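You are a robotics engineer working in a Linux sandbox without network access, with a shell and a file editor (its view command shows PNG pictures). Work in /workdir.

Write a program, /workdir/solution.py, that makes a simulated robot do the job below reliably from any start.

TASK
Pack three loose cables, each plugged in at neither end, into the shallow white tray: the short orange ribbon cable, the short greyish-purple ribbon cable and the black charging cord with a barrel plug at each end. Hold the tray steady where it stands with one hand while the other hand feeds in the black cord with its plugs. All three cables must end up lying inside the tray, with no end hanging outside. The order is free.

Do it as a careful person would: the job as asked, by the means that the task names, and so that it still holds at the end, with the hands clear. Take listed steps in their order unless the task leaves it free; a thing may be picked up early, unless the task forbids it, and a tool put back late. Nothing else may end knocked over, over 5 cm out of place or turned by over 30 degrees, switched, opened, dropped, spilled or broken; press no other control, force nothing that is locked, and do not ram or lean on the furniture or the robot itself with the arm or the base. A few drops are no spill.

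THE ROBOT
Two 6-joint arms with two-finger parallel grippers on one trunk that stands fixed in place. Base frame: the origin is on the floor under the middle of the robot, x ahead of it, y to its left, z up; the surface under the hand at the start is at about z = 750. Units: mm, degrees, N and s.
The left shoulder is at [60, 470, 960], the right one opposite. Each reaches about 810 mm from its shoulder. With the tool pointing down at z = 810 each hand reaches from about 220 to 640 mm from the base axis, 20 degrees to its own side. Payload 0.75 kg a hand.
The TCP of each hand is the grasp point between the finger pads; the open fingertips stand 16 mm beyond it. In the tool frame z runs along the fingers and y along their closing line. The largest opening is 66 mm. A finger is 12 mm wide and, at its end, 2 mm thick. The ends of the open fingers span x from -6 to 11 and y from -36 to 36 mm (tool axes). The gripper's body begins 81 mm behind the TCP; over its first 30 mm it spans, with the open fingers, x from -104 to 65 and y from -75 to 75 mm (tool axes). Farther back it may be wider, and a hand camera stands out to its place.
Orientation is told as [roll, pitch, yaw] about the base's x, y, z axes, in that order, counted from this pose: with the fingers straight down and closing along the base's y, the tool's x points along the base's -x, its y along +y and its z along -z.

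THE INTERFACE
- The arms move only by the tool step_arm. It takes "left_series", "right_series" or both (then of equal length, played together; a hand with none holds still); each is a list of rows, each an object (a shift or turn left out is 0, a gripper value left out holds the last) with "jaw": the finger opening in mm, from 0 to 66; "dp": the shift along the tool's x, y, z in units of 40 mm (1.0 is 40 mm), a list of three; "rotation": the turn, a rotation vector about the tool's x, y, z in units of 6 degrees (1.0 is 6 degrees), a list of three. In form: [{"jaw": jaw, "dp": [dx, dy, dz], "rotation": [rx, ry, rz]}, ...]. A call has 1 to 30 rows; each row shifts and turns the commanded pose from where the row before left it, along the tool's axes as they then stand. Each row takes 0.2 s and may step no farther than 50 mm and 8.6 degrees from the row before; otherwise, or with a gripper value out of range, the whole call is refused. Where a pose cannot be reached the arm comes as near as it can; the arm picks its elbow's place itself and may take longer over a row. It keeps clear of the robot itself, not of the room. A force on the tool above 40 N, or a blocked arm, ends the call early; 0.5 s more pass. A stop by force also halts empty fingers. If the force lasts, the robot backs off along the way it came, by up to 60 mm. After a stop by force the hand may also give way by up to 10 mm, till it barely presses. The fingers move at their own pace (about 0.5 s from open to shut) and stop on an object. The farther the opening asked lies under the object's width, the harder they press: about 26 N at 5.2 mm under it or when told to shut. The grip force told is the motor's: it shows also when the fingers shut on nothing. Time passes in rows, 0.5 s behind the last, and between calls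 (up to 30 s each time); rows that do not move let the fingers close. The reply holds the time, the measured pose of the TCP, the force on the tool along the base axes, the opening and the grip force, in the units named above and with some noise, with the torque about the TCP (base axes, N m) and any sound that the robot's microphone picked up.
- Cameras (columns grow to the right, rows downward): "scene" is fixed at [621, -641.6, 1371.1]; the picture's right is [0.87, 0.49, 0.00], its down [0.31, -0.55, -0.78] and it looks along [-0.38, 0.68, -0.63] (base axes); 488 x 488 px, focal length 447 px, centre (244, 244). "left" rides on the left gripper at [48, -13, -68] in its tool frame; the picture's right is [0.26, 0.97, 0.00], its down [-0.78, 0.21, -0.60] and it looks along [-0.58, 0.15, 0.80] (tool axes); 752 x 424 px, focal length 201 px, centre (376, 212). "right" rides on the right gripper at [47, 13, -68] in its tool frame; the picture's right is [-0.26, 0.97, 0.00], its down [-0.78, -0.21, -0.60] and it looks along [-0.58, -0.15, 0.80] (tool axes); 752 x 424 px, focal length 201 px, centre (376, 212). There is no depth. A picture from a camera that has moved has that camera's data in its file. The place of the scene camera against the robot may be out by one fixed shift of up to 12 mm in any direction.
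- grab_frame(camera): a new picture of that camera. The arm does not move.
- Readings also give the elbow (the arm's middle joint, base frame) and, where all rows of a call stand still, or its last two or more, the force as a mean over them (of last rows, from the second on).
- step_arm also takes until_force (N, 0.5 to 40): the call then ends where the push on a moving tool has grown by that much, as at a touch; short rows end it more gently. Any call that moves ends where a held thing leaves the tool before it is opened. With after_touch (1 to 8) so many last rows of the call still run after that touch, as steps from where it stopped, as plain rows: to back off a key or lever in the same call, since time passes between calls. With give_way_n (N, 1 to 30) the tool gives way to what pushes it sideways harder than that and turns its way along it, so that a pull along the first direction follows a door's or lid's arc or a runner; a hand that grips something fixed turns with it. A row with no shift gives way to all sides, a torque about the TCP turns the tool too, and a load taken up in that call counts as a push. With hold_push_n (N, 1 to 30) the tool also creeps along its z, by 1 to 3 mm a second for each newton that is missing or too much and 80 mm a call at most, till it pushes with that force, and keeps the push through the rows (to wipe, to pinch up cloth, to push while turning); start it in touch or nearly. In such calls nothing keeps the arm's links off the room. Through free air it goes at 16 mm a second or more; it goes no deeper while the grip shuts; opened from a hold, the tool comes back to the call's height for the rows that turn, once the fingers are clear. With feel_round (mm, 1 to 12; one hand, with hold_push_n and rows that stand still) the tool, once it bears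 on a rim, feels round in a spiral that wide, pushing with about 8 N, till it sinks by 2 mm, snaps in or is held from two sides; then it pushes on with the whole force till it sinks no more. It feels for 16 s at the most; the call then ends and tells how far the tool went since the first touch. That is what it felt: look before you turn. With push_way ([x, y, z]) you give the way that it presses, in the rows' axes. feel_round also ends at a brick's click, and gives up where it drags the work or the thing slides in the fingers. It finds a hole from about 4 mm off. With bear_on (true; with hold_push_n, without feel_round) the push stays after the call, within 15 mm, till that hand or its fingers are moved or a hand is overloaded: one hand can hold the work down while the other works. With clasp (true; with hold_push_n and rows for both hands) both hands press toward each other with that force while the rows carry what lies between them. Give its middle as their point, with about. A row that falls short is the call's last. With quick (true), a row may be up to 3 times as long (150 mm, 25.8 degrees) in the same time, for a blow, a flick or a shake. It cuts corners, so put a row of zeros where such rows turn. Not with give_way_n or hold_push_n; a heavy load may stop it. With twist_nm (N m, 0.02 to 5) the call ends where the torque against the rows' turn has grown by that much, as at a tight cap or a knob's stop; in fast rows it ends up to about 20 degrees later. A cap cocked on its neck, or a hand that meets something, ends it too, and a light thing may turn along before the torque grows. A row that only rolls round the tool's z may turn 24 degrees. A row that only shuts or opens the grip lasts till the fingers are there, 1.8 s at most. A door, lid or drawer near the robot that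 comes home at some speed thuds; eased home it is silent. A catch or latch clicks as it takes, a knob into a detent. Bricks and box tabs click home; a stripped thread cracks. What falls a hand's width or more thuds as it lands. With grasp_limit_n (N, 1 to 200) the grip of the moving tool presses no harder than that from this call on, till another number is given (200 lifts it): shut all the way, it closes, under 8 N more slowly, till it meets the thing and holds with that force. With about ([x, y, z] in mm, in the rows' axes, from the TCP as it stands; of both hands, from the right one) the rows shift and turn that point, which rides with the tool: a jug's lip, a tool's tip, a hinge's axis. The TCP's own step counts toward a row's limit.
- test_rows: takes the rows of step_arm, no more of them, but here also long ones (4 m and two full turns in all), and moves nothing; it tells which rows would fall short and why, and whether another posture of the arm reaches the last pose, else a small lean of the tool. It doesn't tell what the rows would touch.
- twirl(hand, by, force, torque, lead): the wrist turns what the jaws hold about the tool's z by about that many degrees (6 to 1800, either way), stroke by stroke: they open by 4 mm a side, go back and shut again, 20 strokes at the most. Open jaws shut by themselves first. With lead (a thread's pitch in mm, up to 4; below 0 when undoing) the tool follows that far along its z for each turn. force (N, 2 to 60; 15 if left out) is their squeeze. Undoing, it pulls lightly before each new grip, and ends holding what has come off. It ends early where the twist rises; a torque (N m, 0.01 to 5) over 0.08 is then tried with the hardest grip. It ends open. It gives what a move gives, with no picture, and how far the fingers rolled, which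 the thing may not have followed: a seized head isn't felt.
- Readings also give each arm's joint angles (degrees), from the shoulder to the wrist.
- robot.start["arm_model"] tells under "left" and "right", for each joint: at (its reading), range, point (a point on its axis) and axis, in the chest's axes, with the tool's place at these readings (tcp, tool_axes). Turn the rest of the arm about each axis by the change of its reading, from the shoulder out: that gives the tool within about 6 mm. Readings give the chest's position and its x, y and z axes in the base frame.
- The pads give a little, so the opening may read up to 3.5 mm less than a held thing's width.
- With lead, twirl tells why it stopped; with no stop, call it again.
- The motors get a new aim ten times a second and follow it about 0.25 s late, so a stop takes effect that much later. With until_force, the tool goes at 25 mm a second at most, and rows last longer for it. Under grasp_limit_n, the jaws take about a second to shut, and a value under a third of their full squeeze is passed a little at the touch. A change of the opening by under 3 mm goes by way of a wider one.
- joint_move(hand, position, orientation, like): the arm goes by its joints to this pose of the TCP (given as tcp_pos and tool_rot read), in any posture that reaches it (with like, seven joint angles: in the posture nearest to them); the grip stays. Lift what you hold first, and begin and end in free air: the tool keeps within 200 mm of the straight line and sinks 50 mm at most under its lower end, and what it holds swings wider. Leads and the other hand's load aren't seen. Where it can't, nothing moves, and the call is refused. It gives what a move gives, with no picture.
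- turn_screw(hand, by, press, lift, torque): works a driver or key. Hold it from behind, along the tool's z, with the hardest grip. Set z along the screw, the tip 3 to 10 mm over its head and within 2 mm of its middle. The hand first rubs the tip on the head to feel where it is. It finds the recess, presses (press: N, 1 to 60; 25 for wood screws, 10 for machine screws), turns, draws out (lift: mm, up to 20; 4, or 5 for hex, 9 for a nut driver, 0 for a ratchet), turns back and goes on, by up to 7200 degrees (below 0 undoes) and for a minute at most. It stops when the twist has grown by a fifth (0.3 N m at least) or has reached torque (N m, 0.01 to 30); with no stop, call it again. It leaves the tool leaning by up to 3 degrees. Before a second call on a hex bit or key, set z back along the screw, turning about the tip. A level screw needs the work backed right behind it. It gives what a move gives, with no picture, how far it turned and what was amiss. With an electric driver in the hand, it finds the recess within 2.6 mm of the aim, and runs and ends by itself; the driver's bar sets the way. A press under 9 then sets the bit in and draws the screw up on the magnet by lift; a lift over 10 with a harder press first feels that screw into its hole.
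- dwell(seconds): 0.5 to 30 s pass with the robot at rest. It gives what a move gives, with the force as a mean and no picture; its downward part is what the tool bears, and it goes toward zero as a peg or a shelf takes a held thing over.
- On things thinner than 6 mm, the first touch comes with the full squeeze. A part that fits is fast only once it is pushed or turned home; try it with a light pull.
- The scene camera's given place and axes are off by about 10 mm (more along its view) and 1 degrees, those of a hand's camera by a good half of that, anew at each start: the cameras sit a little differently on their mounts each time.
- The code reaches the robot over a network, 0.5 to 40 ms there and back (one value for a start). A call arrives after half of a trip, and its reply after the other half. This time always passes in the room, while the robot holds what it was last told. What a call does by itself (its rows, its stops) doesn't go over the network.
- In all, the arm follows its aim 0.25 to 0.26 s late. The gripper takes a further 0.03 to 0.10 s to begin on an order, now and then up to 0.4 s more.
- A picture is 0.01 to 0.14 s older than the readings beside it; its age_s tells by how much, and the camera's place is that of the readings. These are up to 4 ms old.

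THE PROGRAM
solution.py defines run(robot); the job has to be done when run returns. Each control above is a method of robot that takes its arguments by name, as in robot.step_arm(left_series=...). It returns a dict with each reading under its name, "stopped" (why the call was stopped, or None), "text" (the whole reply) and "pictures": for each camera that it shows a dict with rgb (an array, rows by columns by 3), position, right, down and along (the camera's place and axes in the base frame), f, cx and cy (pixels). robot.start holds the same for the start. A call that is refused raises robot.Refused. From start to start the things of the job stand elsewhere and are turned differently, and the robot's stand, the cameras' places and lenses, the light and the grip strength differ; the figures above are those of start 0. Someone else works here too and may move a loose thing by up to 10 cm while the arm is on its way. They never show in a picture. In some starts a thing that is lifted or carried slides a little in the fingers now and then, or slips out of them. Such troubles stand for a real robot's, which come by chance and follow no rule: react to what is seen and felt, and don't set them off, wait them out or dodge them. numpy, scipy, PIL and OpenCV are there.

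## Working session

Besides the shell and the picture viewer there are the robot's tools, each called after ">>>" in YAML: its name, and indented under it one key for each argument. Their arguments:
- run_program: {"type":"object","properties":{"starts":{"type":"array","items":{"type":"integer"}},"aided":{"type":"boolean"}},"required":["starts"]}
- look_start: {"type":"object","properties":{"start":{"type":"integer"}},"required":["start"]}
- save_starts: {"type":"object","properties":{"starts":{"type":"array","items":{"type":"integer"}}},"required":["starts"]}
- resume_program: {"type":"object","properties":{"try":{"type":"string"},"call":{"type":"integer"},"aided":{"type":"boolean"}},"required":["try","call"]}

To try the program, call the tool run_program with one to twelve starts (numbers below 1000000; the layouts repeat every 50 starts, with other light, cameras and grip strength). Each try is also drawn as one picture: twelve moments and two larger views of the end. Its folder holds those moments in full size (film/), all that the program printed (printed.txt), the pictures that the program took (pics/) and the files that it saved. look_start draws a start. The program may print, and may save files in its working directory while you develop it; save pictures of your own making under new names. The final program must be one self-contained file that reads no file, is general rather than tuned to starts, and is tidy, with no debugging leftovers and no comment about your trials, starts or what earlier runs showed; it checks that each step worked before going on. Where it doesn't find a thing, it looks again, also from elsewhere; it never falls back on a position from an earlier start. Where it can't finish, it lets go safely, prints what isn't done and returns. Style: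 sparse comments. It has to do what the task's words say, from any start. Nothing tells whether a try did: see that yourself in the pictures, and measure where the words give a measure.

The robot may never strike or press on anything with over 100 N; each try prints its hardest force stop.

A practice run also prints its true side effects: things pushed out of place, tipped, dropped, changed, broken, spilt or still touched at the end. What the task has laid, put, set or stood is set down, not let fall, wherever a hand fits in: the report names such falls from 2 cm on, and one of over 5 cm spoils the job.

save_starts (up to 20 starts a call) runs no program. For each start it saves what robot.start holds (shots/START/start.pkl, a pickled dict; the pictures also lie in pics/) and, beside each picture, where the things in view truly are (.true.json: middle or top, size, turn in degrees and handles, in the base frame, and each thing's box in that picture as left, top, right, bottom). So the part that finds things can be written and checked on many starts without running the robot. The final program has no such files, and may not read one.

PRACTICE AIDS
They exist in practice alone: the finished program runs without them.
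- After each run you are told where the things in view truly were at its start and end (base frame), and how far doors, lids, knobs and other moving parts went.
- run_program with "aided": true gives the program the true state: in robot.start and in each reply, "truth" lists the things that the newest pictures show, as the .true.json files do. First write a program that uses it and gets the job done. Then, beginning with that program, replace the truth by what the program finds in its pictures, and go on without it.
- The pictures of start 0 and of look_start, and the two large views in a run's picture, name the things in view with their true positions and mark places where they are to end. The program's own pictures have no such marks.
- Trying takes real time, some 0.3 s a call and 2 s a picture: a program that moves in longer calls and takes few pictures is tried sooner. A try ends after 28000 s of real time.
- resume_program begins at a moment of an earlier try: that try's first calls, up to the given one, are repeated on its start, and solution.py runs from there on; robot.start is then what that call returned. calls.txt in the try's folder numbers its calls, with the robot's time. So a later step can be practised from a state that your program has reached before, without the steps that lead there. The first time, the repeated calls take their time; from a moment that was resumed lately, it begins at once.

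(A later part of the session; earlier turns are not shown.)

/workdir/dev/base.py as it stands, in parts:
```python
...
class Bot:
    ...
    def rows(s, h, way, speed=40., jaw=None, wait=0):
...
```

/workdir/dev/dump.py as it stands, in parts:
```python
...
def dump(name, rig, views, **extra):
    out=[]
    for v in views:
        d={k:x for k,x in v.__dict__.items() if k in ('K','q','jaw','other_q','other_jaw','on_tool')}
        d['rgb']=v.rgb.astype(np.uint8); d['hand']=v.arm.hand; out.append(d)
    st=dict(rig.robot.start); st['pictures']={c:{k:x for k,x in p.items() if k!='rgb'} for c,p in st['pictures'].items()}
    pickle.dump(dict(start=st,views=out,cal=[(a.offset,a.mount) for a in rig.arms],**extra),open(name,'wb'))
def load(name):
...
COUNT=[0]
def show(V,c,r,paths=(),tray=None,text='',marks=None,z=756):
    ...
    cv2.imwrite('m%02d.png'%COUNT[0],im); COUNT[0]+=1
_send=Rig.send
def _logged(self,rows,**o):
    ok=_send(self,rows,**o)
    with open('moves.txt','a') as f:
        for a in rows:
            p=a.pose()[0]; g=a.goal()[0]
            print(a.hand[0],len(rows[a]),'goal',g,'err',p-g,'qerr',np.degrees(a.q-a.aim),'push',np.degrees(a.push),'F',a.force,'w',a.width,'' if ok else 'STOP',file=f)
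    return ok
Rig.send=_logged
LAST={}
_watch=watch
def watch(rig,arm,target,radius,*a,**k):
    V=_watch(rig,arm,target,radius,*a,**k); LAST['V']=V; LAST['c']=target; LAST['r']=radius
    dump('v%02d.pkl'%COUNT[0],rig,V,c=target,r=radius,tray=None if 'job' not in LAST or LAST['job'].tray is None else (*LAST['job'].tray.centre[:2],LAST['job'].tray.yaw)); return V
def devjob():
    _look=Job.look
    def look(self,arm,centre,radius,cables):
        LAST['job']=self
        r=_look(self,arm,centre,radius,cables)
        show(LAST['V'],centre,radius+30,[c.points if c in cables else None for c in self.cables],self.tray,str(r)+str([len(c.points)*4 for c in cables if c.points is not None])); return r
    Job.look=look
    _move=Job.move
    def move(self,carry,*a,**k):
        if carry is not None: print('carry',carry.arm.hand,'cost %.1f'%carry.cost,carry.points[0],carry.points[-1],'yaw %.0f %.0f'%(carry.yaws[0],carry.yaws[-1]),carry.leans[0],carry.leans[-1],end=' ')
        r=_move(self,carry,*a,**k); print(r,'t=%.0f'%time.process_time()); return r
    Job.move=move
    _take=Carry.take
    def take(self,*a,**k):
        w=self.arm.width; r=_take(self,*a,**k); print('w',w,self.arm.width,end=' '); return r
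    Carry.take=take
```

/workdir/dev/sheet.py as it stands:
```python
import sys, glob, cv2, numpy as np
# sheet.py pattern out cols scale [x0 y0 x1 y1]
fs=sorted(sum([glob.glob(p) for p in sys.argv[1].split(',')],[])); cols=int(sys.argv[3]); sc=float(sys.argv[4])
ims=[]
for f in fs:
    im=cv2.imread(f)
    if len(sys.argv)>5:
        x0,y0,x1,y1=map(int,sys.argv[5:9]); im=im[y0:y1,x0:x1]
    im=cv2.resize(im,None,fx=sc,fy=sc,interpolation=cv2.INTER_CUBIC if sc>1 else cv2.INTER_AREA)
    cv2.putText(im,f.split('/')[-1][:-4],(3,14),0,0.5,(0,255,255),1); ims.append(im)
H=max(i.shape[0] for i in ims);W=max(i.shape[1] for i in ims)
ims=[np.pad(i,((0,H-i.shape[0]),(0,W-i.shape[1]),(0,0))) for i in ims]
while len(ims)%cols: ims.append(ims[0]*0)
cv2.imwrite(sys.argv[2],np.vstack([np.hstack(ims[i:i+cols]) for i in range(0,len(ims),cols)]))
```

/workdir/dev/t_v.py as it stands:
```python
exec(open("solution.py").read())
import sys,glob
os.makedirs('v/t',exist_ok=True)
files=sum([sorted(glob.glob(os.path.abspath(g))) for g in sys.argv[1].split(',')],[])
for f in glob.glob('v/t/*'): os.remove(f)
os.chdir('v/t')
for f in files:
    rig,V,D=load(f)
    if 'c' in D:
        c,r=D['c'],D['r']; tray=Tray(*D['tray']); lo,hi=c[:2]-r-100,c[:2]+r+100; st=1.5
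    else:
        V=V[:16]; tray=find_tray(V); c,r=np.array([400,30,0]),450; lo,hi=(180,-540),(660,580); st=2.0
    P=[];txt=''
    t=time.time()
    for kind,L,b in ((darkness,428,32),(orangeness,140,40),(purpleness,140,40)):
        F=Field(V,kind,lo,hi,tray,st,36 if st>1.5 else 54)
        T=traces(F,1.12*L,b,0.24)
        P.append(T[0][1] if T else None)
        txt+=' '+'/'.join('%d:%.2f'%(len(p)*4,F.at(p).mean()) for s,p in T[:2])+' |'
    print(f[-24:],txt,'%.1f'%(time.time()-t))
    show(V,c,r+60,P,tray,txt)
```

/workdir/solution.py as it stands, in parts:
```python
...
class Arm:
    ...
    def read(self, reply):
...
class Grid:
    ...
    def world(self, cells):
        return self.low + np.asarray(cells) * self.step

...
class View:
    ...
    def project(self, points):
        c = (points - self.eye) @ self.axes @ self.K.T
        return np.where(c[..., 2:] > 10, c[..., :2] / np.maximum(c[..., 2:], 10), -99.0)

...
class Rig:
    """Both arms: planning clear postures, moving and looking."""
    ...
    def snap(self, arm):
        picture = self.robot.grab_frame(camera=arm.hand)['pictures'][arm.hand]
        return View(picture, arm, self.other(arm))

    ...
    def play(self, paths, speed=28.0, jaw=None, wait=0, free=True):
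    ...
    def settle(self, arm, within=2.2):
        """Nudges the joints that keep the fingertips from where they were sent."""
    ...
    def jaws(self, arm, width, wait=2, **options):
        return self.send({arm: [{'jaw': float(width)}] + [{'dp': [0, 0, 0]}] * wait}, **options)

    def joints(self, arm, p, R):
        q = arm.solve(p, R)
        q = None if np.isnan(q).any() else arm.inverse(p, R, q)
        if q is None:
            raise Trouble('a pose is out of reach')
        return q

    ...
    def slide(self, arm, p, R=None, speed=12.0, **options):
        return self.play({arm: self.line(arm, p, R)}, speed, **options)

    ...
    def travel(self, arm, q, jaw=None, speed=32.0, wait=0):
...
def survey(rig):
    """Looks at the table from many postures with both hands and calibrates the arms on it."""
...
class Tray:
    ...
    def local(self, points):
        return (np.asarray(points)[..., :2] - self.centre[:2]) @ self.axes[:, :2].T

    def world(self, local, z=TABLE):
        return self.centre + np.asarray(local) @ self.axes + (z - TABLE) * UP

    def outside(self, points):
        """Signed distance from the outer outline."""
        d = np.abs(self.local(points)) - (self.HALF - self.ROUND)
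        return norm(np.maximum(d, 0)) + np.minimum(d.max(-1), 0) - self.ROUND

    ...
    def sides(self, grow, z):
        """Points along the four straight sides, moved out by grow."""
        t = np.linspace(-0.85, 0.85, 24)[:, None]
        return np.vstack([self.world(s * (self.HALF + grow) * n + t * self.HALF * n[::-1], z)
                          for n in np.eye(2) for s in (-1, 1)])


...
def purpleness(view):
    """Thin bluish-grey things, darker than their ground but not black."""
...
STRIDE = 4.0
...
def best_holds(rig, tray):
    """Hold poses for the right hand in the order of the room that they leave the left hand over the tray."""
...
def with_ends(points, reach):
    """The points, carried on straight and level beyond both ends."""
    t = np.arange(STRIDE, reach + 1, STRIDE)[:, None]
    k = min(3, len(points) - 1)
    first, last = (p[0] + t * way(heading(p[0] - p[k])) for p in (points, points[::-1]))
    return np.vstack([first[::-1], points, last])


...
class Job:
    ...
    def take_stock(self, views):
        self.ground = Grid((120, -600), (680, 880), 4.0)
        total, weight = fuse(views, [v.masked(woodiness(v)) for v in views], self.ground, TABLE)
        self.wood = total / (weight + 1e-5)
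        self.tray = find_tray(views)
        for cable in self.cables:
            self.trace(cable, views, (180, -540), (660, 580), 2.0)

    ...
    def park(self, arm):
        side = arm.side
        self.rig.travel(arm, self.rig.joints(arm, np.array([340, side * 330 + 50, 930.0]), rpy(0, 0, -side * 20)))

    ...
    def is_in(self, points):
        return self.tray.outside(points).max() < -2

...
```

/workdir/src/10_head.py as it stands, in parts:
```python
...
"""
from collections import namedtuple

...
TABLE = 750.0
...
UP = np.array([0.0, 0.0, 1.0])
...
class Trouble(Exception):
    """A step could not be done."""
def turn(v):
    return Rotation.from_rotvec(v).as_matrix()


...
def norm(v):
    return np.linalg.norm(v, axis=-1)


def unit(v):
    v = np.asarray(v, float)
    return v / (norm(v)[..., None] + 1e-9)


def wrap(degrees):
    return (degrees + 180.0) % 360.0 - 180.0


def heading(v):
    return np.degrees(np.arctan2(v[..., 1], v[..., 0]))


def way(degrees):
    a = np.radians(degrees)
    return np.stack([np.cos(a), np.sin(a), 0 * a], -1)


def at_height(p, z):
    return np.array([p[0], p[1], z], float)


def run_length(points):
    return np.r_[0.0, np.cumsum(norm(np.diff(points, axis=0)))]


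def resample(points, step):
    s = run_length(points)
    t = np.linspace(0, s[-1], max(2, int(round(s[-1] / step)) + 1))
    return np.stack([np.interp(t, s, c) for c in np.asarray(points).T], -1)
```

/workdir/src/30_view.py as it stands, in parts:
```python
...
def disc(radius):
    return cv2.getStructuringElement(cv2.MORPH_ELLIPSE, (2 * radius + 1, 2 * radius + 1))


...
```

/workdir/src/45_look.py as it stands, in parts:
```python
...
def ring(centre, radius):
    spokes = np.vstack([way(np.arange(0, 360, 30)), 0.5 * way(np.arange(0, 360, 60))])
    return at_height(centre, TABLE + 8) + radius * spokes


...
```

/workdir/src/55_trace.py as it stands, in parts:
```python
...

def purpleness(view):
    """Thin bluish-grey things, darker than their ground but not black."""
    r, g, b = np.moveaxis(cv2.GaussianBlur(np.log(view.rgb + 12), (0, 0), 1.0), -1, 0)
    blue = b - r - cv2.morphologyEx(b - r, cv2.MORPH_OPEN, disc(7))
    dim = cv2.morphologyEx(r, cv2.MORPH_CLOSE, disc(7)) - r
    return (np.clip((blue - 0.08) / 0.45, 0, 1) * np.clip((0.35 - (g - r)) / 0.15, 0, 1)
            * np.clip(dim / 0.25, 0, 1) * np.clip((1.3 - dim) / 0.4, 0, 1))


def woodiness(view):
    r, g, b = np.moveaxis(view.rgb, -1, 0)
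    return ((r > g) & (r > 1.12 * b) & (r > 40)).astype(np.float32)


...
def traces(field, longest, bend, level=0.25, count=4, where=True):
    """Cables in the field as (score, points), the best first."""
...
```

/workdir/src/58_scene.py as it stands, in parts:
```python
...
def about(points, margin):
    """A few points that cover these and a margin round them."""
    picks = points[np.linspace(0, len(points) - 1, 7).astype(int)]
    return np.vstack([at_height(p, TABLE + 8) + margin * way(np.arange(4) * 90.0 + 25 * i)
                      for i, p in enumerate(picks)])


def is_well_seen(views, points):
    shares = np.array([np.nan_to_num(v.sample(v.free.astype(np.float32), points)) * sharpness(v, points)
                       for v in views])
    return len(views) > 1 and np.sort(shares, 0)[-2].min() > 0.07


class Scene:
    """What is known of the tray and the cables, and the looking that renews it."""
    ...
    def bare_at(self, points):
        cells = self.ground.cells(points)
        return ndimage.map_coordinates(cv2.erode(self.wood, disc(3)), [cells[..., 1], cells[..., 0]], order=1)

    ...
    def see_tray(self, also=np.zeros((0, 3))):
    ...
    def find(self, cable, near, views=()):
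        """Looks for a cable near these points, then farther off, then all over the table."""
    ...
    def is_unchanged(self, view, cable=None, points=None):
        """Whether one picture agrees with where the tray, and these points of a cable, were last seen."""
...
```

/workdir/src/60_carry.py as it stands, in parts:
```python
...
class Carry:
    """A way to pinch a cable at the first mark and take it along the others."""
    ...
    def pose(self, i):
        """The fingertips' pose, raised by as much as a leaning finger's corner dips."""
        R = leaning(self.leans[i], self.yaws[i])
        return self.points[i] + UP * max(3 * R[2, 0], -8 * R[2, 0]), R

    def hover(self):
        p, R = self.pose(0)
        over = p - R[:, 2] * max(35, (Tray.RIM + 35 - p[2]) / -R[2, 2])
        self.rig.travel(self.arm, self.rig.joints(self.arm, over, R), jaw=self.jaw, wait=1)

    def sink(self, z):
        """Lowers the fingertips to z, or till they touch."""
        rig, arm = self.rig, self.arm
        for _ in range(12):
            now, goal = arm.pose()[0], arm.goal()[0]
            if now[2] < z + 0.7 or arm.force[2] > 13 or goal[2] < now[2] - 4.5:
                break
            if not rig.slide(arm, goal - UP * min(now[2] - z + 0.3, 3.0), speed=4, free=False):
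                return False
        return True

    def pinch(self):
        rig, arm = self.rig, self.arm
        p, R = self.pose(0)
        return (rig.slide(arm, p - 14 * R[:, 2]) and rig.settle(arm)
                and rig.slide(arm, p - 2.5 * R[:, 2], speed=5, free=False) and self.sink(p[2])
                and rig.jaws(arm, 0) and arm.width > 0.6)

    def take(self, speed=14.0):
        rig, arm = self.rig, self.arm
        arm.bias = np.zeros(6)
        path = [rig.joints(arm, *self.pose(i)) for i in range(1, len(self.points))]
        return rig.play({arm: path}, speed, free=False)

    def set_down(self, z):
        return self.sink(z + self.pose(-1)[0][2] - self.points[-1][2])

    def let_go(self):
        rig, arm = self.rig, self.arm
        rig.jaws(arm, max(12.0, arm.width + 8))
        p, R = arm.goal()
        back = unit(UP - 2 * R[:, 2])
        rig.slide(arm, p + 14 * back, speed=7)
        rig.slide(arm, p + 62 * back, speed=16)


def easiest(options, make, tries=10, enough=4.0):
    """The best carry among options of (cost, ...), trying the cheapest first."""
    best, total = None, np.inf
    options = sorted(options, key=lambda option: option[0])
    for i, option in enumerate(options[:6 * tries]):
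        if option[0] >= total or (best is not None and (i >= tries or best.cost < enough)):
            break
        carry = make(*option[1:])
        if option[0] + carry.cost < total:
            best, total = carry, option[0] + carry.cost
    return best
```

```bash
cd /workdir; python - <<'E'
s=open('src/60_carry.py').read()
i=s.index('    def sink(self'); j=s.index('def easiest')
s=s[:i]+'''    def pinch(self):
        """Shuts the fingers on the cable, lightly first, since the pads swallow a thin one at full force."""
        rig, arm = self.rig, self.arm
        p, R = self.pose(0)
        rig.slide(arm, p - 14 * R[:, 2])
        rig.settle(arm)
        rig.slide(arm, p - 2.5 * R[:, 2], speed=5, free=False)
        rig.sink(arm, p[2])
        rig.jaws(arm, 0, wait=4, grasp_limit_n=8)
        if arm.width < 0.6:
            raise Trouble('the fingers shut on nothing')
        rig.jaws(arm, 0, wait=0, grasp_limit_n=200)

    def take(self, steps):
        self.arm.bias = np.zeros(6)
        path = [self.rig.joints(self.arm, *self.pose(i)) for i in steps]
        self.rig.play({self.arm: path}, 14.0, free=False)

    def set_down(self, z):
        self.rig.sink(self.arm, z + self.pose(-1)[0][2] - self.points[-1][2])


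'''+s[j:]
open('src/60_carry.py','w').write(s)
E
cat > src/70_job.py <<'E'


FLOOR = TABLE + 2
CARRY = TABLE + 44


def pinch_spots(points, sure, others, jaw=17.0):
    """Each point's heading, and the cost of doubt and of other strands that the fingers would meet there."""
    n = np.arange(len(points))
    headings = heading(points[np.minimum(n + 2, n[-1])] - points[np.maximum(n - 2, 0)])
    costs = 8 * (0.55 - ndimage.minimum_filter1d(sure, 3)).clip(0)
    for strands, price in ((points, 0.7), (others, 2.5)):
        d = strands - points[:, None]
        along, across = (np.abs((d * way(headings + a)[:, None]).sum(-1)) for a in (0, 90))
        met = np.clip((13 - along) / 4, 0, 1) * np.clip((jaw / 2 + 9 - across) / 4, 0, 1) * (d[..., 2] > -16)
        if strands is points:
            met = met * (np.abs(n[:, None] - n) > 4)
        costs += price * met.max(1, initial=0)
    return headings, costs


def plug_of(points):
    """Where to pinch the plug at the first point, and its heading."""
    k = min(5, len(points) - 1)
    return (points[k // 2] + points[(k + 1) // 2]) / 2, heading(points[0] - points[k])


class Job:
    def __init__(self, robot):
        self.rig = Rig(robot)
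        self.scene = Scene(self.rig)
        self.left, self.right = self.rig.arms
        self.misses = []

    def level_under(self, point):
        """How deep the fingertips go to pinch a cable at this point."""
        depth = self.scene.tray.outside(point)
        return at_height(point, max(FLOOR if depth < 0 else TABLE, point[2] - 12))

    def doubt(self, point):
        """Keeps the fingers from trying again where they have failed."""
        return 3.0 * sum(norm((point - miss)[:2]) < 9 for miss in self.misses)

    def carry(self, arm, marks):
        return Carry(self.rig, arm, self.scene.tray, marks)

    def grasp(self, carry, cable, points):
        if carry is None:
            raise Trouble('there is no way to take hold of %s' % cable.name)
        carry.hover()
        near = points[norm((points - carry.points[0])[:, :2]) < 22]
        if not self.scene.is_unchanged(self.rig.snap(carry.arm), cable, near):
            raise Trouble('something has been moved')
        self.misses.append(carry.points[0])
        carry.pinch()

    def move(self, carry, cable, points, down_to):
        """Takes a cable along a carry and sets it down; the hand ends open and clear."""
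        self.grasp(carry, cable, points)
        carry.take(range(1, len(carry.points)))
        carry.set_down(down_to)
        self.rig.let_go(carry.arm)
        self.misses.pop()

    def attempt(self, step, *arguments):
        """Runs a step; where it goes wrong, sets down what is held and frees the hands."""
        try:
            step(*arguments)
        except Trouble as trouble:
            print('Setback:', trouble)
            self.free_hands()

    def free_hands(self):
        for arm in self.rig.arms:
            if arm.pose()[0][2] < TABLE + 50 and not (arm is self.right and self.scene.holding):
                if 0.4 < arm.width < 11:
                    with suppress(Trouble):
                        self.rig.sink(arm, FLOOR + 4)
                self.rig.let_go(arm)

    def lanes(self):
        """Ways on bare table past the tray to its left, as (cost, corners)."""
        tray = self.scene.tray
        outline = tray.sides(2, TABLE)
        (near, right, _), (far, left, _) = outline.min(0), outline.max(0)
        lanes = []
        for gap in (20, 28, 36, 46):
            for x in (near - gap, far + gap):
                for end in (240, 270, 300, 330, 360):
                    corners = np.array([(x, right - 30, 0), (x, left + 20, 0), (end, left + 170, 0),
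                                        (end, tray.centre[1] + 520, 0)]) + (TABLE + 12) * UP
                    cost = (20 * (1 - self.scene.bare_at(resample(corners, 10))).mean() + (46 - gap) / 15
                            + abs(end - x) / 150 + abs(end - 330) / 100 + max(0, 215 - x) / 10)
                    lanes.append((cost, corners))
        return sorted(lanes, key=lambda lane: lane[0])

    def drag(self, points, corners):
        """The cost and the marks of leading the plug at the first point through corners."""
        p, h = plug_of(points)
        p = self.level_under(p)
        marks = [(p, h), (at_height(p, max(p[2], corners[0][2])), h)]
        for a, b in zip([marks[-1][0]] + list(corners[:-1]), corners):
            h += wrap(heading(b - a) - h)
            marks += [(a + (b - a) * min(0.9, 45 / norm(b - a)), h), (b, h)]
        line = resample(np.array([p for p, _ in marks[1:]]), 10)
        if self.scene.tray.outside(line[3:]).min(initial=99) < 14:
            return np.inf, marks
        return len(line) / 15 + np.ptp([h for _, h in marks]) / 200 + self.doubt(p), marks

    def is_tangled(self, ribbon):
        if self.scene.is_in(ribbon):
            return False
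        return cKDTree(self.scene.cord.points[:, :2]).query(with_ends(ribbon.points, 20)[:, :2])[0].min() < 8

    def untangle(self, ribbon):
        """The left hand pins the ribbon while the right one draws the cord clear of it."""
        scene, cord = self.scene, self.scene.cord.points
        headings, costs = pinch_spots(ribbon.points, ribbon.sure, scene.others(ribbon))
        room = cKDTree(cord[:, :2]).query(ribbon.points[:, :2])[0].clip(max=30)
        options = [(costs[i] + self.doubt(p) + (30 - room[i]) / 20, [(self.level_under(p), headings[i])] * 2)
                   for i, p in list(enumerate(ribbon.points))[2:-2]]
        self.rig.park(self.right)
        self.grasp(easiest(options, lambda marks: self.carry(self.left, marks)), ribbon, ribbon.points)
        self.misses.pop()
        middle = ribbon.points.mean(0)
        options = []
        for points in (cord, cord[::-1]):
            for x in (270, 320, 370):
                goal = np.array([x, middle[1] - 530, TABLE + 10])
                cost, marks = self.drag(points, [goal])
                options.append((cost + 10 * (1 - scene.bare_at(resample(np.array([points[0], goal]), 10))).mean(), marks))
        carry = easiest(options, lambda marks: self.carry(self.right, marks))
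        self.move(carry, scene.cord, cord, TABLE + 1.5)
        self.expected = self.trailing(carry)
        self.rig.let_go(self.left)

    @staticmethod
    def trailing(carry):
        """Where a cord lies that was dragged along a carry."""
        return resample(carry.points[::-1], 10)[:44]

    def stow(self, ribbon):
        """Lays a ribbon in the tray in the shape that it has."""
        tray, points = self.scene.tray, ribbon.points
        shape, others = with_ends(points, 22), self.scene.others(ribbon)
        headings, costs = pinch_spots(points, ribbon.sure, others)
        places = tray.world([(x, y) for x in range(-48, 49, 8) for y in range(-24, 25, 8)])
        taken = cKDTree(others[:, :2])
        options = []
        for i in range(2, len(points) - 2, 2):
            hang = (norm(shape - points[i]).max() / 60) ** 2 + ((i - len(points) / 2) * STRIDE / 50) ** 2
            for spin in range(-150, 181, 30):
                laid = (shape - points[i]) @ turn(np.radians(spin) * UP).T + places[:, None]
                margin = -tray.outside(laid).max(1)
                crowd = np.maximum(0, 1 - taken.query(laid[..., :2])[0] / 20).mean(1)
                fit = np.maximum(0, (20 - margin) / 9) ** 2 + 4 * crowd - np.abs(tray.local(laid.mean(1))[:, 0]) / 50
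                options.append((costs[i] + self.doubt(points[i]) + hang + fit.min() + abs(spin) / 300,
                                i, spin, places[fit.argmin()]))

        def make(i, spin, place):
            p, h = self.level_under(points[i]), headings[i]
            return self.carry(self.left, [(p, h), (at_height(p, CARRY), h), (at_height(place, CARRY), h + spin),
                                          (at_height(place, FLOOR + 8), h + spin)])
        self.rig.park(self.right)
        self.move(easiest(options, make), ribbon, points, FLOOR + 1.5)

    def is_at_hand(self):
        """Whether all of the cord that is outside the tray lies on the left hand's side."""
        tray, points = self.scene.tray, self.scene.cord.points
        return tray.outside(points).min() < -5 or points[:, 1].min() > tray.centre[1]

    def fetch(self):
        """Drags the cord round the tray to the left hand's side; the right hand brings it within reach first."""
        cord, lanes = self.scene.cord, self.lanes()
        ends = (cord.points, cord.points[::-1])
        options = []
        for points in ends:
            for price, corners in lanes[:12]:
                for skip in (0, 1, 2, 3):
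                    if skip == 3 or corners[skip][1] > points[0][1] - 40:
                        cost, marks = self.drag(points, corners[skip:])
                        options.append((cost + price + 3 * skip * (points[0][1] < corners[max(skip - 1, 0)][1] - 40), marks))
                        break
        self.rig.park(self.right)
        carry = easiest(options, lambda marks: self.carry(self.left, marks), enough=9)
        if carry is None:
            entry = lanes[0][1][0]
            spots = [np.array([x, min(entry[1] - 20, 0), TABLE + 10]) for x in (300, 350, 400)]
            options = [(cost + abs(spot[0] - entry[0]) / 200, marks) for points in ends for spot in spots
                       for cost, marks in [self.drag(points, [spot])]]
            self.rig.park(self.left)
            carry = easiest(options, lambda marks: self.carry(self.right, marks))
        self.move(carry, cord, cord.points, TABLE + 1.5)
        path = self.trailing(carry)
        self.expected = path if len(path) > 40 else np.vstack([path, cord.points[::4]])

    def hold(self):
        """The right hand pinches a wall of the tray, or bears on its rim where that is out of reach."""
        rig, arm = self.rig, self.right
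        rig.park(self.left)
        holds = [h for h in best_holds(rig, self.scene.tray) if not self.doubt(h[0])]
        if not holds:
            raise Trouble('the right hand does not reach the tray')
        p, R, pinches = holds[0]
        rig.travel(arm, rig.joints(arm, p + 50 * unit(UP - R[:, 2]), R), jaw=22 if pinches else 0, wait=1)
        if not self.scene.is_unchanged(rig.snap(arm)):
            raise Trouble('the tray has been moved')
        self.misses.append(p)
        rig.slide(arm, p + 18 * UP)
        rig.settle(arm)
        rig.slide(arm, p + (0 if pinches else 3) * UP, speed=5, free=False)
        if pinches:
            rig.sink(arm, p[2] + 1)
            rig.jaws(arm, 0, wait=4, grasp_limit_n=8)
            self.scene.holding = arm.width > 1
            rig.jaws(arm, 0, wait=0, grasp_limit_n=200)
        else:
            heights = [99, 99]
            while len(heights) < 12 and heights[-1] > p[2] - 6 - 999 * (len(heights) < 3) and not self.scene.holding:
                rig.slide(arm, arm.goal()[0] - 2.5 * UP, speed=4, free=False)
                heights.append(arm.pose()[0][2])
                self.scene.holding = heights[-3] - heights[-1] < 1.5 and abs(heights[-1] - p[2]) < 5
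        if not self.scene.holding:
            raise Trouble('the right hand has missed the rim')
        self.misses.pop()

    def unhold(self):
        if self.scene.holding:
            self.rig.let_go(self.right)
            self.scene.holding = False

    def wind_in(self, cable, tail, loose):
        """Rolls the tail, which begins with its free end, into a loop in the tray."""
        tray = self.scene.tray
        p, h = plug_of(tail)
        p = self.level_under(p)
        line = heading(tray.centre - tail[-1 if not loose else 0])
        headings = np.unwrap(heading(tail[:-3] - tail[3:])[::-1], period=360)
        curl = wrap(headings[0] - line) + headings[-1] - headings[0]
        slack = 170 if loose else run_length(tail)[-1] - norm(tail[-1] - tray.centre) + 30
        wanted, radius = np.clip(np.degrees(slack / 28), 60, 400), np.clip(slack / 8, 12, 26)
        options = []
        for sense in (1, -1):
            for total in np.clip(wanted - sense * curl, 0, 325) * np.array([1, 0.88, 0.75, 0.6, 0.4]):
                for beyond in (70, 35, 0) if loose else (0,):
                    cost = abs(wanted - sense * curl - total) / 40 + loose * (70 - beyond) / 50
                    options.append((cost, sense, total, beyond))

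        def make(sense, total, beyond):
            start = p + radius * way(h + sense * 90)
            marks = [(p, h), (at_height(p, CARRY), h)]
            if loose:
                start = tray.centre + beyond * way(line)
            for t in np.linspace(0, 1, 13):
                a = h + sense * total * t
                hub = start + (tray.centre - start) * min(1, t / 0.85)
                marks.append((at_height(hub + radius * way(a - sense * 90), CARRY - 12 * t ** 3), a))
            marks.append((at_height(marks[-1][0], FLOOR + 12), marks[-1][1]))
            return self.carry(self.left, marks)
        self.move(easiest(options, make, enough=8), cable, tail, FLOOR + 3)

    def tuck_in(self, stray):
        """Lifts a bight over the rim by its apex."""
        tray, points = self.scene.tray, stray.points
        depth = tray.outside(points)
        headings, costs = pinch_spots(points, stray.sure, np.zeros((0, 3)))
        most = depth[stray.first:stray.last + 1].max()
        options = []
        for i in range(max(stray.first - 3, 1), min(stray.last + 4, len(points) - 1)):
            place = tray.world(np.clip(tray.local(points[i]), -tray.HALF + 35 + most / 3, tray.HALF - 35 - most / 3))
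            for spin in (0,) if most < 30 else (-170, 170, -120, 120):
                options.append((costs[i] + self.doubt(points[i]) + (most - depth[i]) / 5
                                + (most >= 30) * (170 - abs(spin)) / 50, i, spin, place))

        def make(i, spin, place):
            p, h = self.level_under(points[i]), headings[i]
            return self.carry(self.left, [(p, h), (at_height(p, CARRY - 6), h), (at_height(place, CARRY - 6), h + spin),
                                          (at_height(place, FLOOR + 12), h + spin)])
        self.move(easiest(options, make), stray.cable, points, FLOOR + 3)

    def feed(self, stray):
        tray, points = self.scene.tray, stray.points
        ends = [(tail, tray.outside(tail[0])) for tail, free in
                ((points[:stray.last + 1], stray.first == 0), (points[stray.first:][::-1], stray.last == len(points) - 1))
                if free and len(tail) > 5]
        if len(ends) == 2 and len(points) * STRIDE > 330:
            self.wind_in(stray.cable, min(ends, key=lambda end: end[1])[0][:60], True)
        elif ends and max(end[1] for end in ends) > 10:
            self.wind_in(stray.cable, max(ends, key=lambda end: end[1])[0], False)
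        else:
            self.tuck_in(stray)

    def next_stray(self, known):
        """Looks at the tray and at where cable was last known outside it."""
        scene = self.scene
        near = known[norm(known - scene.tray.centre) < 330] if known is not None else []
        also = about(near, 15) if len(near) else np.zeros((0, 3))
        views = scene.see_tray(also)
        region = np.vstack([ring(scene.tray.centre, 130), also])
        for _ in range(3):
            stray = next(filter(None, (scene.stray(cable, views, region) for cable in scene.cables)), None)
            if stray is None:
                return None
            ends = with_ends(stray.points, 28)[[0, -1]]
            unsure = [end for end in ends if scene.tray.outside(end) > 25 and not is_well_seen(views, end[None])
                      or ((end < region.min(0) - 50) | (end > region.max(0) + 50))[:2].any()]
            if not unsure:
                break
            views += scene.look(ring(unsure[0], 70))
            region = np.vstack([region, ring(unsure[0], 120)])
        return stray

    def separate_all(self):
        scene = self.scene
        for ribbon in (scene.orange, scene.purple):
            for _ in range(3):
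                if not self.is_tangled(ribbon):
                    break
                self.expected = scene.cord.points
                self.attempt(self.untangle, ribbon)
                scene.find(scene.cord, self.expected)
                scene.find(ribbon, ribbon.points)

    def pack_ribbons(self):
        scene = self.scene
        for ribbon in (scene.purple, scene.orange):
            for tries in range(7):
                if scene.is_in(ribbon):
                    break
                if tries == 6:
                    raise Trouble('%s is not in the tray' % ribbon.name)
                self.attempt(self.stow, ribbon)
                scene.find(ribbon, ribbon.points, scene.see_tray())

    def fetch_cord(self):
        scene = self.scene
        for tries in range(8):
            if self.is_at_hand():
                return
            self.expected = scene.cord.points
            self.attempt(self.fetch)
            scene.find(scene.cord, self.expected)
        raise Trouble('the black cord could not be brought to the tray')

    def hold_tray(self):
        for _ in range(5):
            self.scene.see_tray()
            self.attempt(self.hold)
            if self.scene.holding:
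                return
        raise Trouble('the tray could not be held')

    def feed_cord(self):
        known = self.scene.cord.points
        for _ in range(14):
            stray = self.next_stray(known)
            if stray is None:
                return
            self.attempt(self.feed, stray)
            known = stray.points[stray.first:stray.last + 1] if stray.last - stray.first > 70 else None
        raise Trouble('part of a cable is still outside the tray')
E
sed -i 's/^from collections import namedtuple$/from collections import namedtuple\nfrom contextlib import suppress/' src/10_head.py
python - <<'E'
s=open('/workdir/dev/dump.py').read()
s=s[:s.index('_send=Rig.send')]
s+='''_send=Rig.send
def _logged(self,rows,**o):
    ok=False
    try:
        _send(self,rows,**o); ok=True
    finally:
      with open('moves.txt','a') as f:
        for a in rows:
            p=a.pose()[0]; g=a.goal()[0]
            print(LAST.get('calls'),a.hand[0],len(rows[a]),'goal',g,'err',p-g,'F',a.force,'w',a.width,o or '','' if ok else 'STOP',file=f)
Rig.send=_logged
LAST={'calls':0,'clock':0}
class Counted:
    def __init__(s,r): s.r=r; s.start=r.start; s.Refused=r.Refused
    def __getattr__(s,k):
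        def f(**a):
            LAST['calls']+=1; r=getattr(s.r,k)(**a); LAST['clock']=r.get('clock',LAST['clock'])
            if r.get('stopped'): print('TEXT',r['text'][:400])
            if 'truth' in r: LAST['truth']=r['truth']
            return r
        return f
import glob
def stage(job,name):
    sc=job.scene
    st=dict(job.rig.robot.start); st['pictures']={c:{k:x for k,x in p.items() if k!='rgb'} for c,p in st['pictures'].items()}
    D=dict(start=st,arms=[a.__dict__ for a in job.rig.arms],tray=(*sc.tray.centre[:2],sc.tray.yaw),wood=sc.wood,holding=sc.holding,
        cables=[(c.points,c.sure) for c in sc.cables],clock=LAST['clock'],calls=LAST['calls'],name=name)
    pickle.dump(D,open('stage_%d_%s.pkl'%(LAST['calls'],name),'wb')); print('== stage',name,'call',LAST['calls'],'t',LAST['clock'])
def begin(robot):
    """dev: job and name of the last stage done"""
    robot=Counted(robot); n=int(os.getcwd().split('start')[-1].split('_')[0]); clock=robot.start.get('clock',0)
    if clock>1:
        for f in sorted(glob.glob('/workdir/runs/*_start%d/stage_*.pkl'%n)+glob.glob('/workdir/runs/*_start%d_*/stage_*.pkl'%n))[::-1]:
            D=pickle.load(open(f,'rb'))
            if abs(D['clock']-clock)<0.35: break
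        else: raise RuntimeError('no stage at %s'%clock)
        now=robot.start; robot.start=D['start']; job=Job(robot); sc=job.scene
        for a,d in zip(job.rig.arms,D['arms']):
            a.__dict__.update(d); a.read(now)
        sc.tray,sc.wood,sc.holding=Tray(*D['tray']),D['wood'],D['holding']
        for c,(p,s) in zip(sc.cables,D['cables']): c.points,c.sure=p,s
        LAST['calls']=D['calls']; LAST['job']=job; print('resumed',f)
        return job,D['name']
    job=Job(robot); LAST['job']=job; f=f'/workdir/cal/{n}.pkl'
    if not os.path.exists(f):
        V=survey(job.rig); dump(f,job.rig,V)
    else:
        r2,V,D=load(f)
        for a,(o,m) in zip(job.rig.arms,D['cal']): a.offset,a.mount=o,m
    job.scene.take_stock(V[-16:])
    return job,None
def hooks():
    _field=Scene.field
    def field(self,cable,views,region,step=1.5):
        LAST['V'],LAST['region']=views,region
        return _field(self,cable,views,region,step)
    Scene.field=field
    def pic(sc,P,text,close=False):
        R=LAST['region']; c=(R.min(0)+R.max(0))/2; r=(R.max(0)-R.min(0))[:2].max()/2+30
        if close and (P is None or norm(P-sc.tray.centre).max()<125): c,r=sc.tray.centre,125
        if len(LAST['V'])<16: dump('v%02d.pkl'%COUNT[0],sc.rig,LAST['V'],c=at_height(c,750),r=r,region=R,tray=(*sc.tray.centre[:2],sc.tray.yaw))
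        show(LAST['V'],c,r,[P],sc.tray,'%d '%LAST['calls']+text)
    _trace=Scene.trace
    def trace(self,cable,views,region,step=1.5):
        P=_trace(self,cable,views,region,step)
        if step<2 or cable.points is None: pic(self,P,'%s %s %s'%(cable.name[4:10],None if P is None else len(P)*4,cable.points is not None))
        return P
    Scene.trace=trace
    _next=Job.next_stray
    def nxt(self,*a):
        s=_next(self,*a)
        t='no stray' if s is None else '%s %d..%d/%d out %.0f'%(s.cable.name[4:10],s.first,s.last,len(s.points),self.scene.tray.outside(s.points[s.first:s.last+1]).max())
        print('m%02d'%COUNT[0],t,'tray',self.scene.tray.centre[:2],'%.0f'%self.scene.tray.yaw); pic(self.scene,None if s is None else s.points,t,True); return s
    Job.next_stray=nxt
    _grasp=Job.grasp
    def grasp(self,carry,cable,*a):
        if carry is not None: print(LAST['calls'],cable.name[4:10],carry.arm.hand,'cost %.1f'%carry.cost,carry.points[0],carry.points[-1],'yaw %.0f %.0f'%(carry.yaws[0],carry.yaws[-1]),carry.leans[0],carry.leans[-1])
        return _grasp(self,carry,cable,*a)
    Job.grasp=grasp
    _move=Job.move
    def move(self,*a):
        _move(self,*a)
        if self.scene.holding: stage(self,'hold_tray')
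    Job.move=move
STEPS=['separate_all','pack_ribbons','fetch_cord','hold_tray','feed_cord','unhold']
def run(robot):
    hooks(); job,done=begin(robot)
    for name in STEPS[STEPS.index(done)+1 if done else 0:]:
        getattr(job,name)(); stage(job,name)
    job.next_stray(None); job.rig.park(job.left)
'''
open('/workdir/dev/dump.py','w').write(s)
E
cat > dev/mk.sh <<'E'
#!/bin/bash
cd /workdir; cat src/[1-8]*.py dev/dump.py "$@" > solution.py; python -c "import solution"
E
dev/mk.sh; cat > dev/t_plan.py <<'E'
exec(open("solution.py").read())
import sys
os.chdir('v/t')
for n in sys.argv[1:]:
    rig,V,D=load(f'/workdir/cal/{n}.pkl')
    job=Job(rig.robot); job.rig=job.scene.rig=rig; job.left,job.right=rig.arms
    sc=job.scene; sc.find=lambda c,p: print('need look',c.name,None if p is None else len(p)*4)
    t=time.time(); sc.take_stock(V[:16]); print(n,sc.tray.centre,[None if c.points is None else len(c.points)*4 for c in sc.cables],time.time()-t, sc.cord.points is not None and sc.orange.points is not None and job.is_tangled(sc.orange))
E
python dev/t_plan.py 0 1 2 28
```

```text
0 [331.2 126.6 750. ] [432, 144, 132] 15.964328050613403 False
1 [281.3 216.9 750. ] [428, 144, 136] 17.62349510192871 True
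need look the black cord 432
need look the purple ribbon 40
2 [365.7 140.7 750. ] [None, 144, None] 16.078388214111328 False
28 [381.  283.5 750. ] [432, 156, 156] 16.017607927322388 False
```

>>> run_program:
  starts: [0,28]
  aided: true

```text
start 0: the program crashed; ended at 264 s after 82 calls; force stops 0; side effects: none; picture: runs/013_start0/film.png
truly, at the start (base frame, mm): rainbow jumper ribbon middle [347.0, -19.0, 753.0]; cube tray middle [331.0, 127.0, 760.0], turned -70.0 degrees; purple jumper ribbon middle [369.0, 387.0, 754.0]; barrel plug middle [439.0, -182.0, 753.0], turned 162.0 degrees; barrel plug middle [397.0, -354.0, 753.0], turned -45.0 degrees; rainbow ribbon connector middle [360.0, -29.0, 753.0], turned -91.0 degrees; white ribbon connector middle [496.0, 233.0, 753.0], turned -85.0 degrees; white jumper ribbon middle [498.0, 308.0, 771.0]; purple ribbon connector middle [353.0, 357.0, 754.0], turned -90.0 degrees; spare power lead middle [437.0, -263.0, 753.0]; rainbow ribbon plug middle [360.0, 23.0, 751.0], turned -129.0 degrees; navy ribbon plug middle [503.0, 361.0, 768.0], turned -89.0 degrees; violet ribbon plug middle [510.0, 356.0, 768.0], turned -89.0 degrees; white ribbon plug middle [521.0, 359.0, 768.0], turned -89.0 degrees; purple ribbon plug middle [353.0, 413.0, 754.0], turned 180.0 degrees; wired breadboard middle [541.0, 338.0, 756.0], turned -89.0 degrees
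truly, at the end (base frame, mm): rainbow jumper ribbon middle [347.0, -19.0, 753.0]; cube tray middle [331.0, 127.0, 760.0], turned -70.0 degrees; purple jumper ribbon middle [353.0, 106.0, 758.0]; barrel plug middle [439.0, -182.0, 753.0], turned 162.0 degrees; barrel plug middle [397.0, -354.0, 753.0], turned -45.0 degrees; laptop ctrl key middle [437.0, 742.0, 768.0], slid to -0.0 (shut 0.0, open 1.0); laptop shift key middle [454.0, 750.0, 768.0], slid to -0.0 (shut 0.0, open 1.0); spare power lead middle [437.0, -263.0, 753.0]; laptop caps key middle [470.0, 758.0, 768.0], slid to -0.0 (shut 0.0, open 1.0); laptop tab key middle [487.0, 766.0, 768.0], slid to -0.0 (shut 0.0, open 1.0); laptop one key middle [499.0, 783.0, 768.0], slid to -0.0 (shut 0.0, open 1.0); flat usb plug middle [490.0, 825.0, 760.0], turned -154.0 degrees; laptop two key middle [507.0, 766.0, 768.0], slid to -0.0 (shut 0.0, open 1.0); laptop space key middle [487.0, 642.0, 768.0], slid to -0.0 (shut 0.0, open 1.0); computer mouse middle [370.0, 970.0, 769.0], turned 20.0 degrees; laptop esc key middle [513.0, 790.0, 768.0], slid to -0.0 (shut 0.0, open 1.0)
truly, parts that move: laptop space key slides from 0 (shut) to 1 (open) mm: -0 at the start, -0 to -0 on the way, -0 at the end; laptop down key slides from 0 (shut) to 1 (open) mm: -0 at the start, -0 to -0 on the way, -0 at the end; laptop right key slides from 0 (shut) to 1 (open) mm: -0 at the start, -0 to -0 on the way, -0 at the end; laptop end key slides from 0 (shut) to 1 (open) mm: -0 at the start, -0 to -0 on the way, -0 at the end; number pad zero key slides from 0 (shut) to 1 (open) mm: -0 at the start, -0 to -0 on the way, -0 at the end; laptop enter key slides from 0 (shut) to 1 (open) mm: -0 at the start, -0 to -0 on the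 way, -0 at the end; number pad delete key slides from 0 (shut) to 1 (open) mm: -0 at the start, -0 to -0 on the way, -0 at the end; number pad one key slides from 0 (shut) to 1 (open) mm: -0 at the start, -0 to -0 on the way, -0 at the end
== stage separate_all call 0 t 0
1 purple left cost 0.0 [391.6 384.6 750. ] [369.7  89.4 760. ] yaw 267 237 [0. 0.] [0. 0.]
Traceback (most recent call last):
  File "solution.py", line 1760, in run
    getattr(job,name)(); stage(job,name)
    ~~~~~~~~~~~~~~~~~^^
  File "solution.py", line 1591, in pack_ribbons
    scene.find(ribbon, ribbon.points, scene.see_tray())
    ~~~~~~~~~~^^^^^^^^^^^^^^^^^^^^^^^^^^^^^^^^^^^^^^^^^
  File "solution.py", line 1107, in find
    raise Trouble('%s is not in sight' % cable.name)
<run_path>.Trouble: the purple ribbon is not in sight

start 28: the program crashed; ended at 273 s after 99 calls; force stops 0; side effects: none; picture: runs/013_start28/film.png
truly, at the start (base frame, mm): rainbow jumper ribbon middle [348.0, 33.0, 755.0]; cube tray middle [380.0, 288.0, 760.0], turned 1.0 degrees; purple jumper ribbon middle [369.0, 437.0, 754.0]; barrel plug middle [425.0, -98.0, 753.0], turned -19.0 degrees; barrel plug middle [303.0, -181.0, 753.0], turned -117.0 degrees; rainbow ribbon connector middle [360.0, 21.0, 751.0], turned -91.0 degrees; spare power lead middle [314.0, -63.0, 753.0]; rainbow ribbon plug middle [360.0, 73.0, 751.0], turned 179.0 degrees; white jumper ribbon middle [498.0, 358.0, 771.0]; purple ribbon connector middle [353.0, 407.0, 754.0], turned -90.0 degrees; white ribbon connector middle [496.0, 283.0, 753.0], turned -85.0 degrees; mini screwdriver middle [560.0, 81.0, 756.0], turned -106.0 degrees; purple ribbon plug middle [353.0, 463.0, 754.0], turned 180.0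 degrees; short capacitor middle [542.0, 403.0, 768.0], turned -89.0 degrees; near silicone mat middle [568.0, 63.0, 752.0], turned -88.0 degrees; wired breadboard middle [541.0, 388.0, 756.0], turned -89.0 degrees
truly, at the end (base frame, mm): rainbow jumper ribbon middle [348.0, 33.0, 755.0]; cube tray middle [380.0, 288.0, 760.0], turned 1.0 degrees; purple jumper ribbon middle [419.0, 289.0, 759.0]; barrel plug middle [425.0, -98.0, 753.0], turned -19.0 degrees; barrel plug middle [303.0, -181.0, 753.0], turned -117.0 degrees; laptop ctrl key middle [437.0, 792.0, 768.0], slid to -0.0 (shut 0.0, open 1.0); laptop fn key middle [450.0, 767.0, 768.0], slid to -0.0 (shut 0.0, open 1.0); laptop alt key middle [458.0, 750.0, 768.0], slid to -0.0 (shut 0.0, open 1.0); laptop shift key middle [454.0, 800.0, 768.0], slid to -0.0 (shut 0.0, open 1.0); laptop z key middle [466.0, 775.0, 768.0], slid to -0.0 (shut 0.0, open 1.0); laptop x key middle [474.0, 758.0, 768.0], slid to -0.0 (shut 0.0, open 1.0); laptop caps key middle [470.0, 808.0, 768.0], slid to -0.0 (shut 0.0, open 1.0); laptop c key middle [483.0, 742.0, 768.0], slid to -0.0 (shut 0.0, open 1.0); spare power lead middle [314.0, -63.0, 753.0]; laptop a key middle [483.0, 783.0, 768.0], slid to -0.0 (shut 0.0, open 1.0); laptop space key middle [487.0, 692.0, 768.0], slid to -0.0 (shut 0.0, open 1.0)
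truly, parts that move: laptop down key slides from 0 (shut) to 1 (open) mm: -0 at the start, -0 to -0 on the way, -0 at the end; laptop left key slides from 0 (shut) to 1 (open) mm: -0 at the start, -0 to -0 on the way, -0 at the end; laptop right key slides from 0 (shut) to 1 (open) mm: -0 at the start, -0 to -0 on the way, -0 at the end; number pad zero key slides from 0 (shut) to 1 (open) mm: -0 at the start, -0 to -0 on the way, -0 at the end; laptop up key slides from 0 (shut) to 1 (open) mm: -0 at the start, -0 to -0 on the way, -0 at the end; number pad delete key slides from 0 (shut) to 1 (open) mm: -0 at the start, -0 to -0 on the way, -0 at the end; laptop slash key slides from 0 (shut) to 1 (open) mm: -0 at the start, -0 to -0 on the way, -0 at the end; laptop end key slides from 0 (shut) to 1 (open) mm: -0 at the start, -0 to -0 on the way, -0 at the end
== stage separate_all call 0 t 0
1 purple left cost 0.0 [392.8 430.7 750. ] [421.7 259.8 760. ] yaw 87 27 [0. 0.] [0. 0.]
Setback: the fingers shut on nothing
24 purple left cost 0.0 [372.6 438.6 750. ] [421.2 299.6 760. ] yaw -160 -160 [0. 0.] [0. 0.]
Traceback (most recent call last):
  File "solution.py", line 1760, in run
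    getattr(job,name)(); stage(job,name)
    ~~~~~~~~~~~~~~~~~^^
  File "solution.py", line 1591, in pack_ribbons
    scene.find(ribbon, ribbon.points, scene.see_tray())
    ~~~~~~~~~~^^^^^^^^^^^^^^^^^^^^^^^^^^^^^^^^^^^^^^^^^
  File "solution.py", line 1107, in find
    raise Trouble('%s is not in sight' % cable.name)
<run_path>.Trouble: the purple ribbon is not in sight
```

```bash
cd /workdir; grep -h "limit" runs/013_start*/moves.txt | cut -c1-170; ls runs/013_start28/; python - <<'E'
exec(open("solution.py").read())
ims=[]
for f in ('runs/013_start0/v00.pkl','runs/013_start28/v02.pkl'):
    rig,V,D=load(f); tray=Tray(*D['tray'])
    for v in V[:3]:
        u=v.project(tray.centre).astype(int)
        x0=np.clip(u[0]-90,0,752-180); y0=np.clip(u[1]-80,0,424-160)
        c=v.rgb[y0:y0+160,x0:x0+180]; p=purpleness(v)[y0:y0+160,x0:x0+180]
        ims.append(cv2.resize(np.vstack([c[...,::-1],np.dstack([p*255]*3)]).astype(np.uint8),None,fx=1.5,fy=1.5,interpolation=cv2.INTER_NEAREST))
cv2.imwrite('v/s.png',np.hstack(ims))
E
```

```text
8 l 5 goal [391.6 384.6 748.4] err [-2.7 -0.   0.6] F [ 1.9  0.6 13.6] w 1.0 {'grasp_limit_n': 8} 
9 l 1 goal [391.6 384.6 748.4] err [-2.7 -0.   0.6] F [ 1.4 -0.3 13.5] w 1.0 {'grasp_limit_n': 200} 
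7 l 5 goal [392.8 430.7 749.5] err [-1.7 -0.6  0.1] F [ 3.3 -0.5 10.6] w 0.4 {'grasp_limit_n': 8} 
32 l 5 goal [372.6 438.6 749.7] err [-1.  2. -0.] F [ 4.3  2.4 13.1] w 3.1 {'grasp_limit_n': 8} 
33 l 1 goal [372.6 438.6 749.7] err [-1.  2. -0.] F [ 3.9  2.  13.5] w 3.1 {'grasp_limit_n': 200} 
calls.txt
film
film.png
m00.png
m01.png
m02.png
m03.png
m04.png
m05.png
m06.png
m07.png
m08.png
moves.txt
pics
printed.txt
solution.py
stage_0_separate_all.pkl
v00.pkl
v01.pkl
v02.pkl
v03.pkl
v04.pkl
v05.pkl
```

View /workdir/v/s.png

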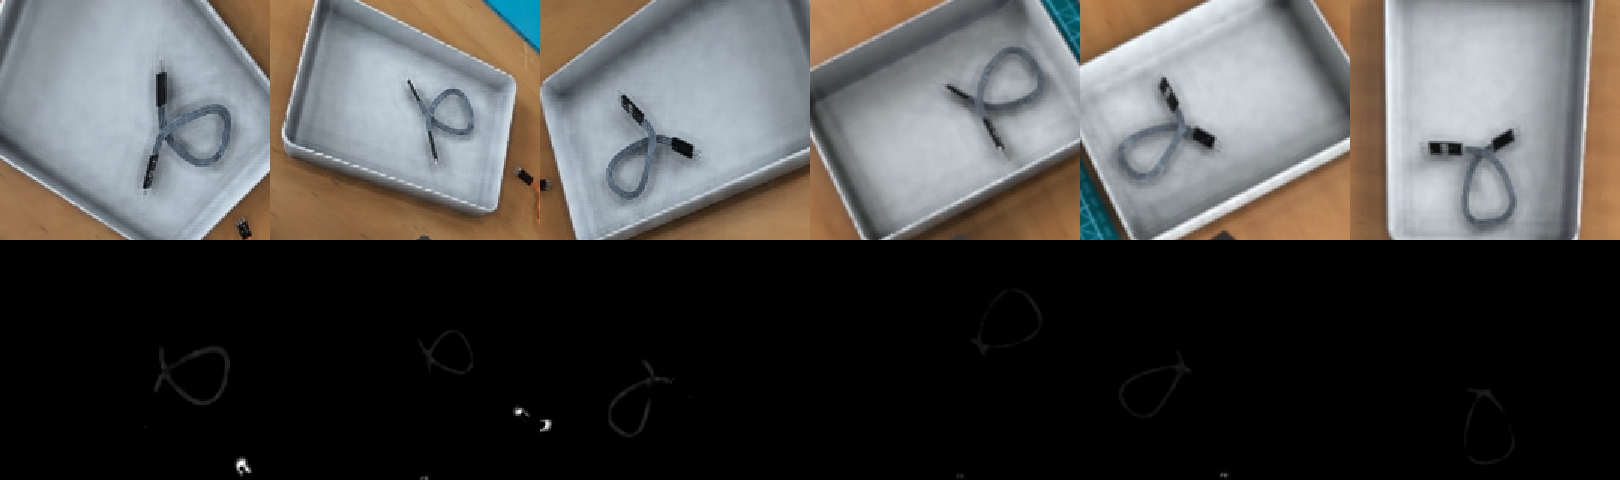

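```bash
cd /workdir; python - <<'E'
s=open('src/55_trace.py').read()
i=s.index('def purpleness'); j=s.index('def woodiness')
s=s[:i]+'''def purpleness(view):
    """Thin bluish-grey things, darker than their ground but not black; they stand out less on grey than on wood."""
    r, g, b = np.moveaxis(cv2.GaussianBlur(np.log(view.rgb + 12), (0, 0), 1.0), -1, 0)
    ground = cv2.morphologyEx(b - r, cv2.MORPH_OPEN, disc(7))
    blue = (b - r - ground) / (0.11 - 0.55 * np.minimum(ground, 0))
    dim = cv2.morphologyEx(r, cv2.MORPH_CLOSE, disc(7)) - r
    return (np.clip((blue - 0.2) / 0.8, 0, 1) * np.clip((0.35 - (g - r)) / 0.15, 0, 1)
            * np.clip(dim / 0.25, 0, 1) * np.clip((1.3 - dim) / 0.4, 0, 1))


'''+s[j:]
open('src/55_trace.py','w').write(s)
s=open('src/60_carry.py').read()
s=s.replace("grasp_limit_n=8)\n        if arm.width < 0.6","grasp_limit_n=4)\n        if arm.width < 0.35")
open('src/60_carry.py','w').write(s)
s=open('dev/t_v.py').read()
s=s.replace("traces(F,1.12*L,b,0.24)","traces(F,1.1*L,b)")
open('dev/t_v.py','w').write(s)
E
dev/mk.sh; python dev/t_v.py 'runs/013_start0/v00.pkl,runs/013_start28/v0[012].pkl,runs/012_start0/v04.pkl,runs/012_start28/v0[147].pkl'; python dev/sheet.py 'v/t/m*.png' v/s.png 4 1.0
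```

```text
/runs/013_start0/v00.pkl   |  |  | 2.9
runs/013_start28/v00.pkl  16:0.48/20:0.38 |  | 140:0.32 | 2.9
runs/013_start28/v01.pkl  16:0.73/60:0.35 | 48:0.71/8:0.44 | 148:0.80/132:0.86 | 12.8
runs/013_start28/v02.pkl  48:0.45/20:0.46 |  | 148:0.72/120:0.74 | 3.3
/runs/012_start0/v04.pkl  12:0.96/16:0.59 | 132:0.57/136:0.50 | 12:0.49 | 4.7
runs/012_start28/v01.pkl  16:0.62/8:0.35 |  | 8:0.20 | 3.4
runs/012_start28/v04.pkl  36:0.41/12:0.72 | 136:0.55/136:0.50 | 156:0.63/156:0.57 | 4.7
runs/012_start28/v07.pkl  172:0.63/12:0.70 | 124:0.60/108:0.61 | 156:0.73/8:0.62 | 4.9
```

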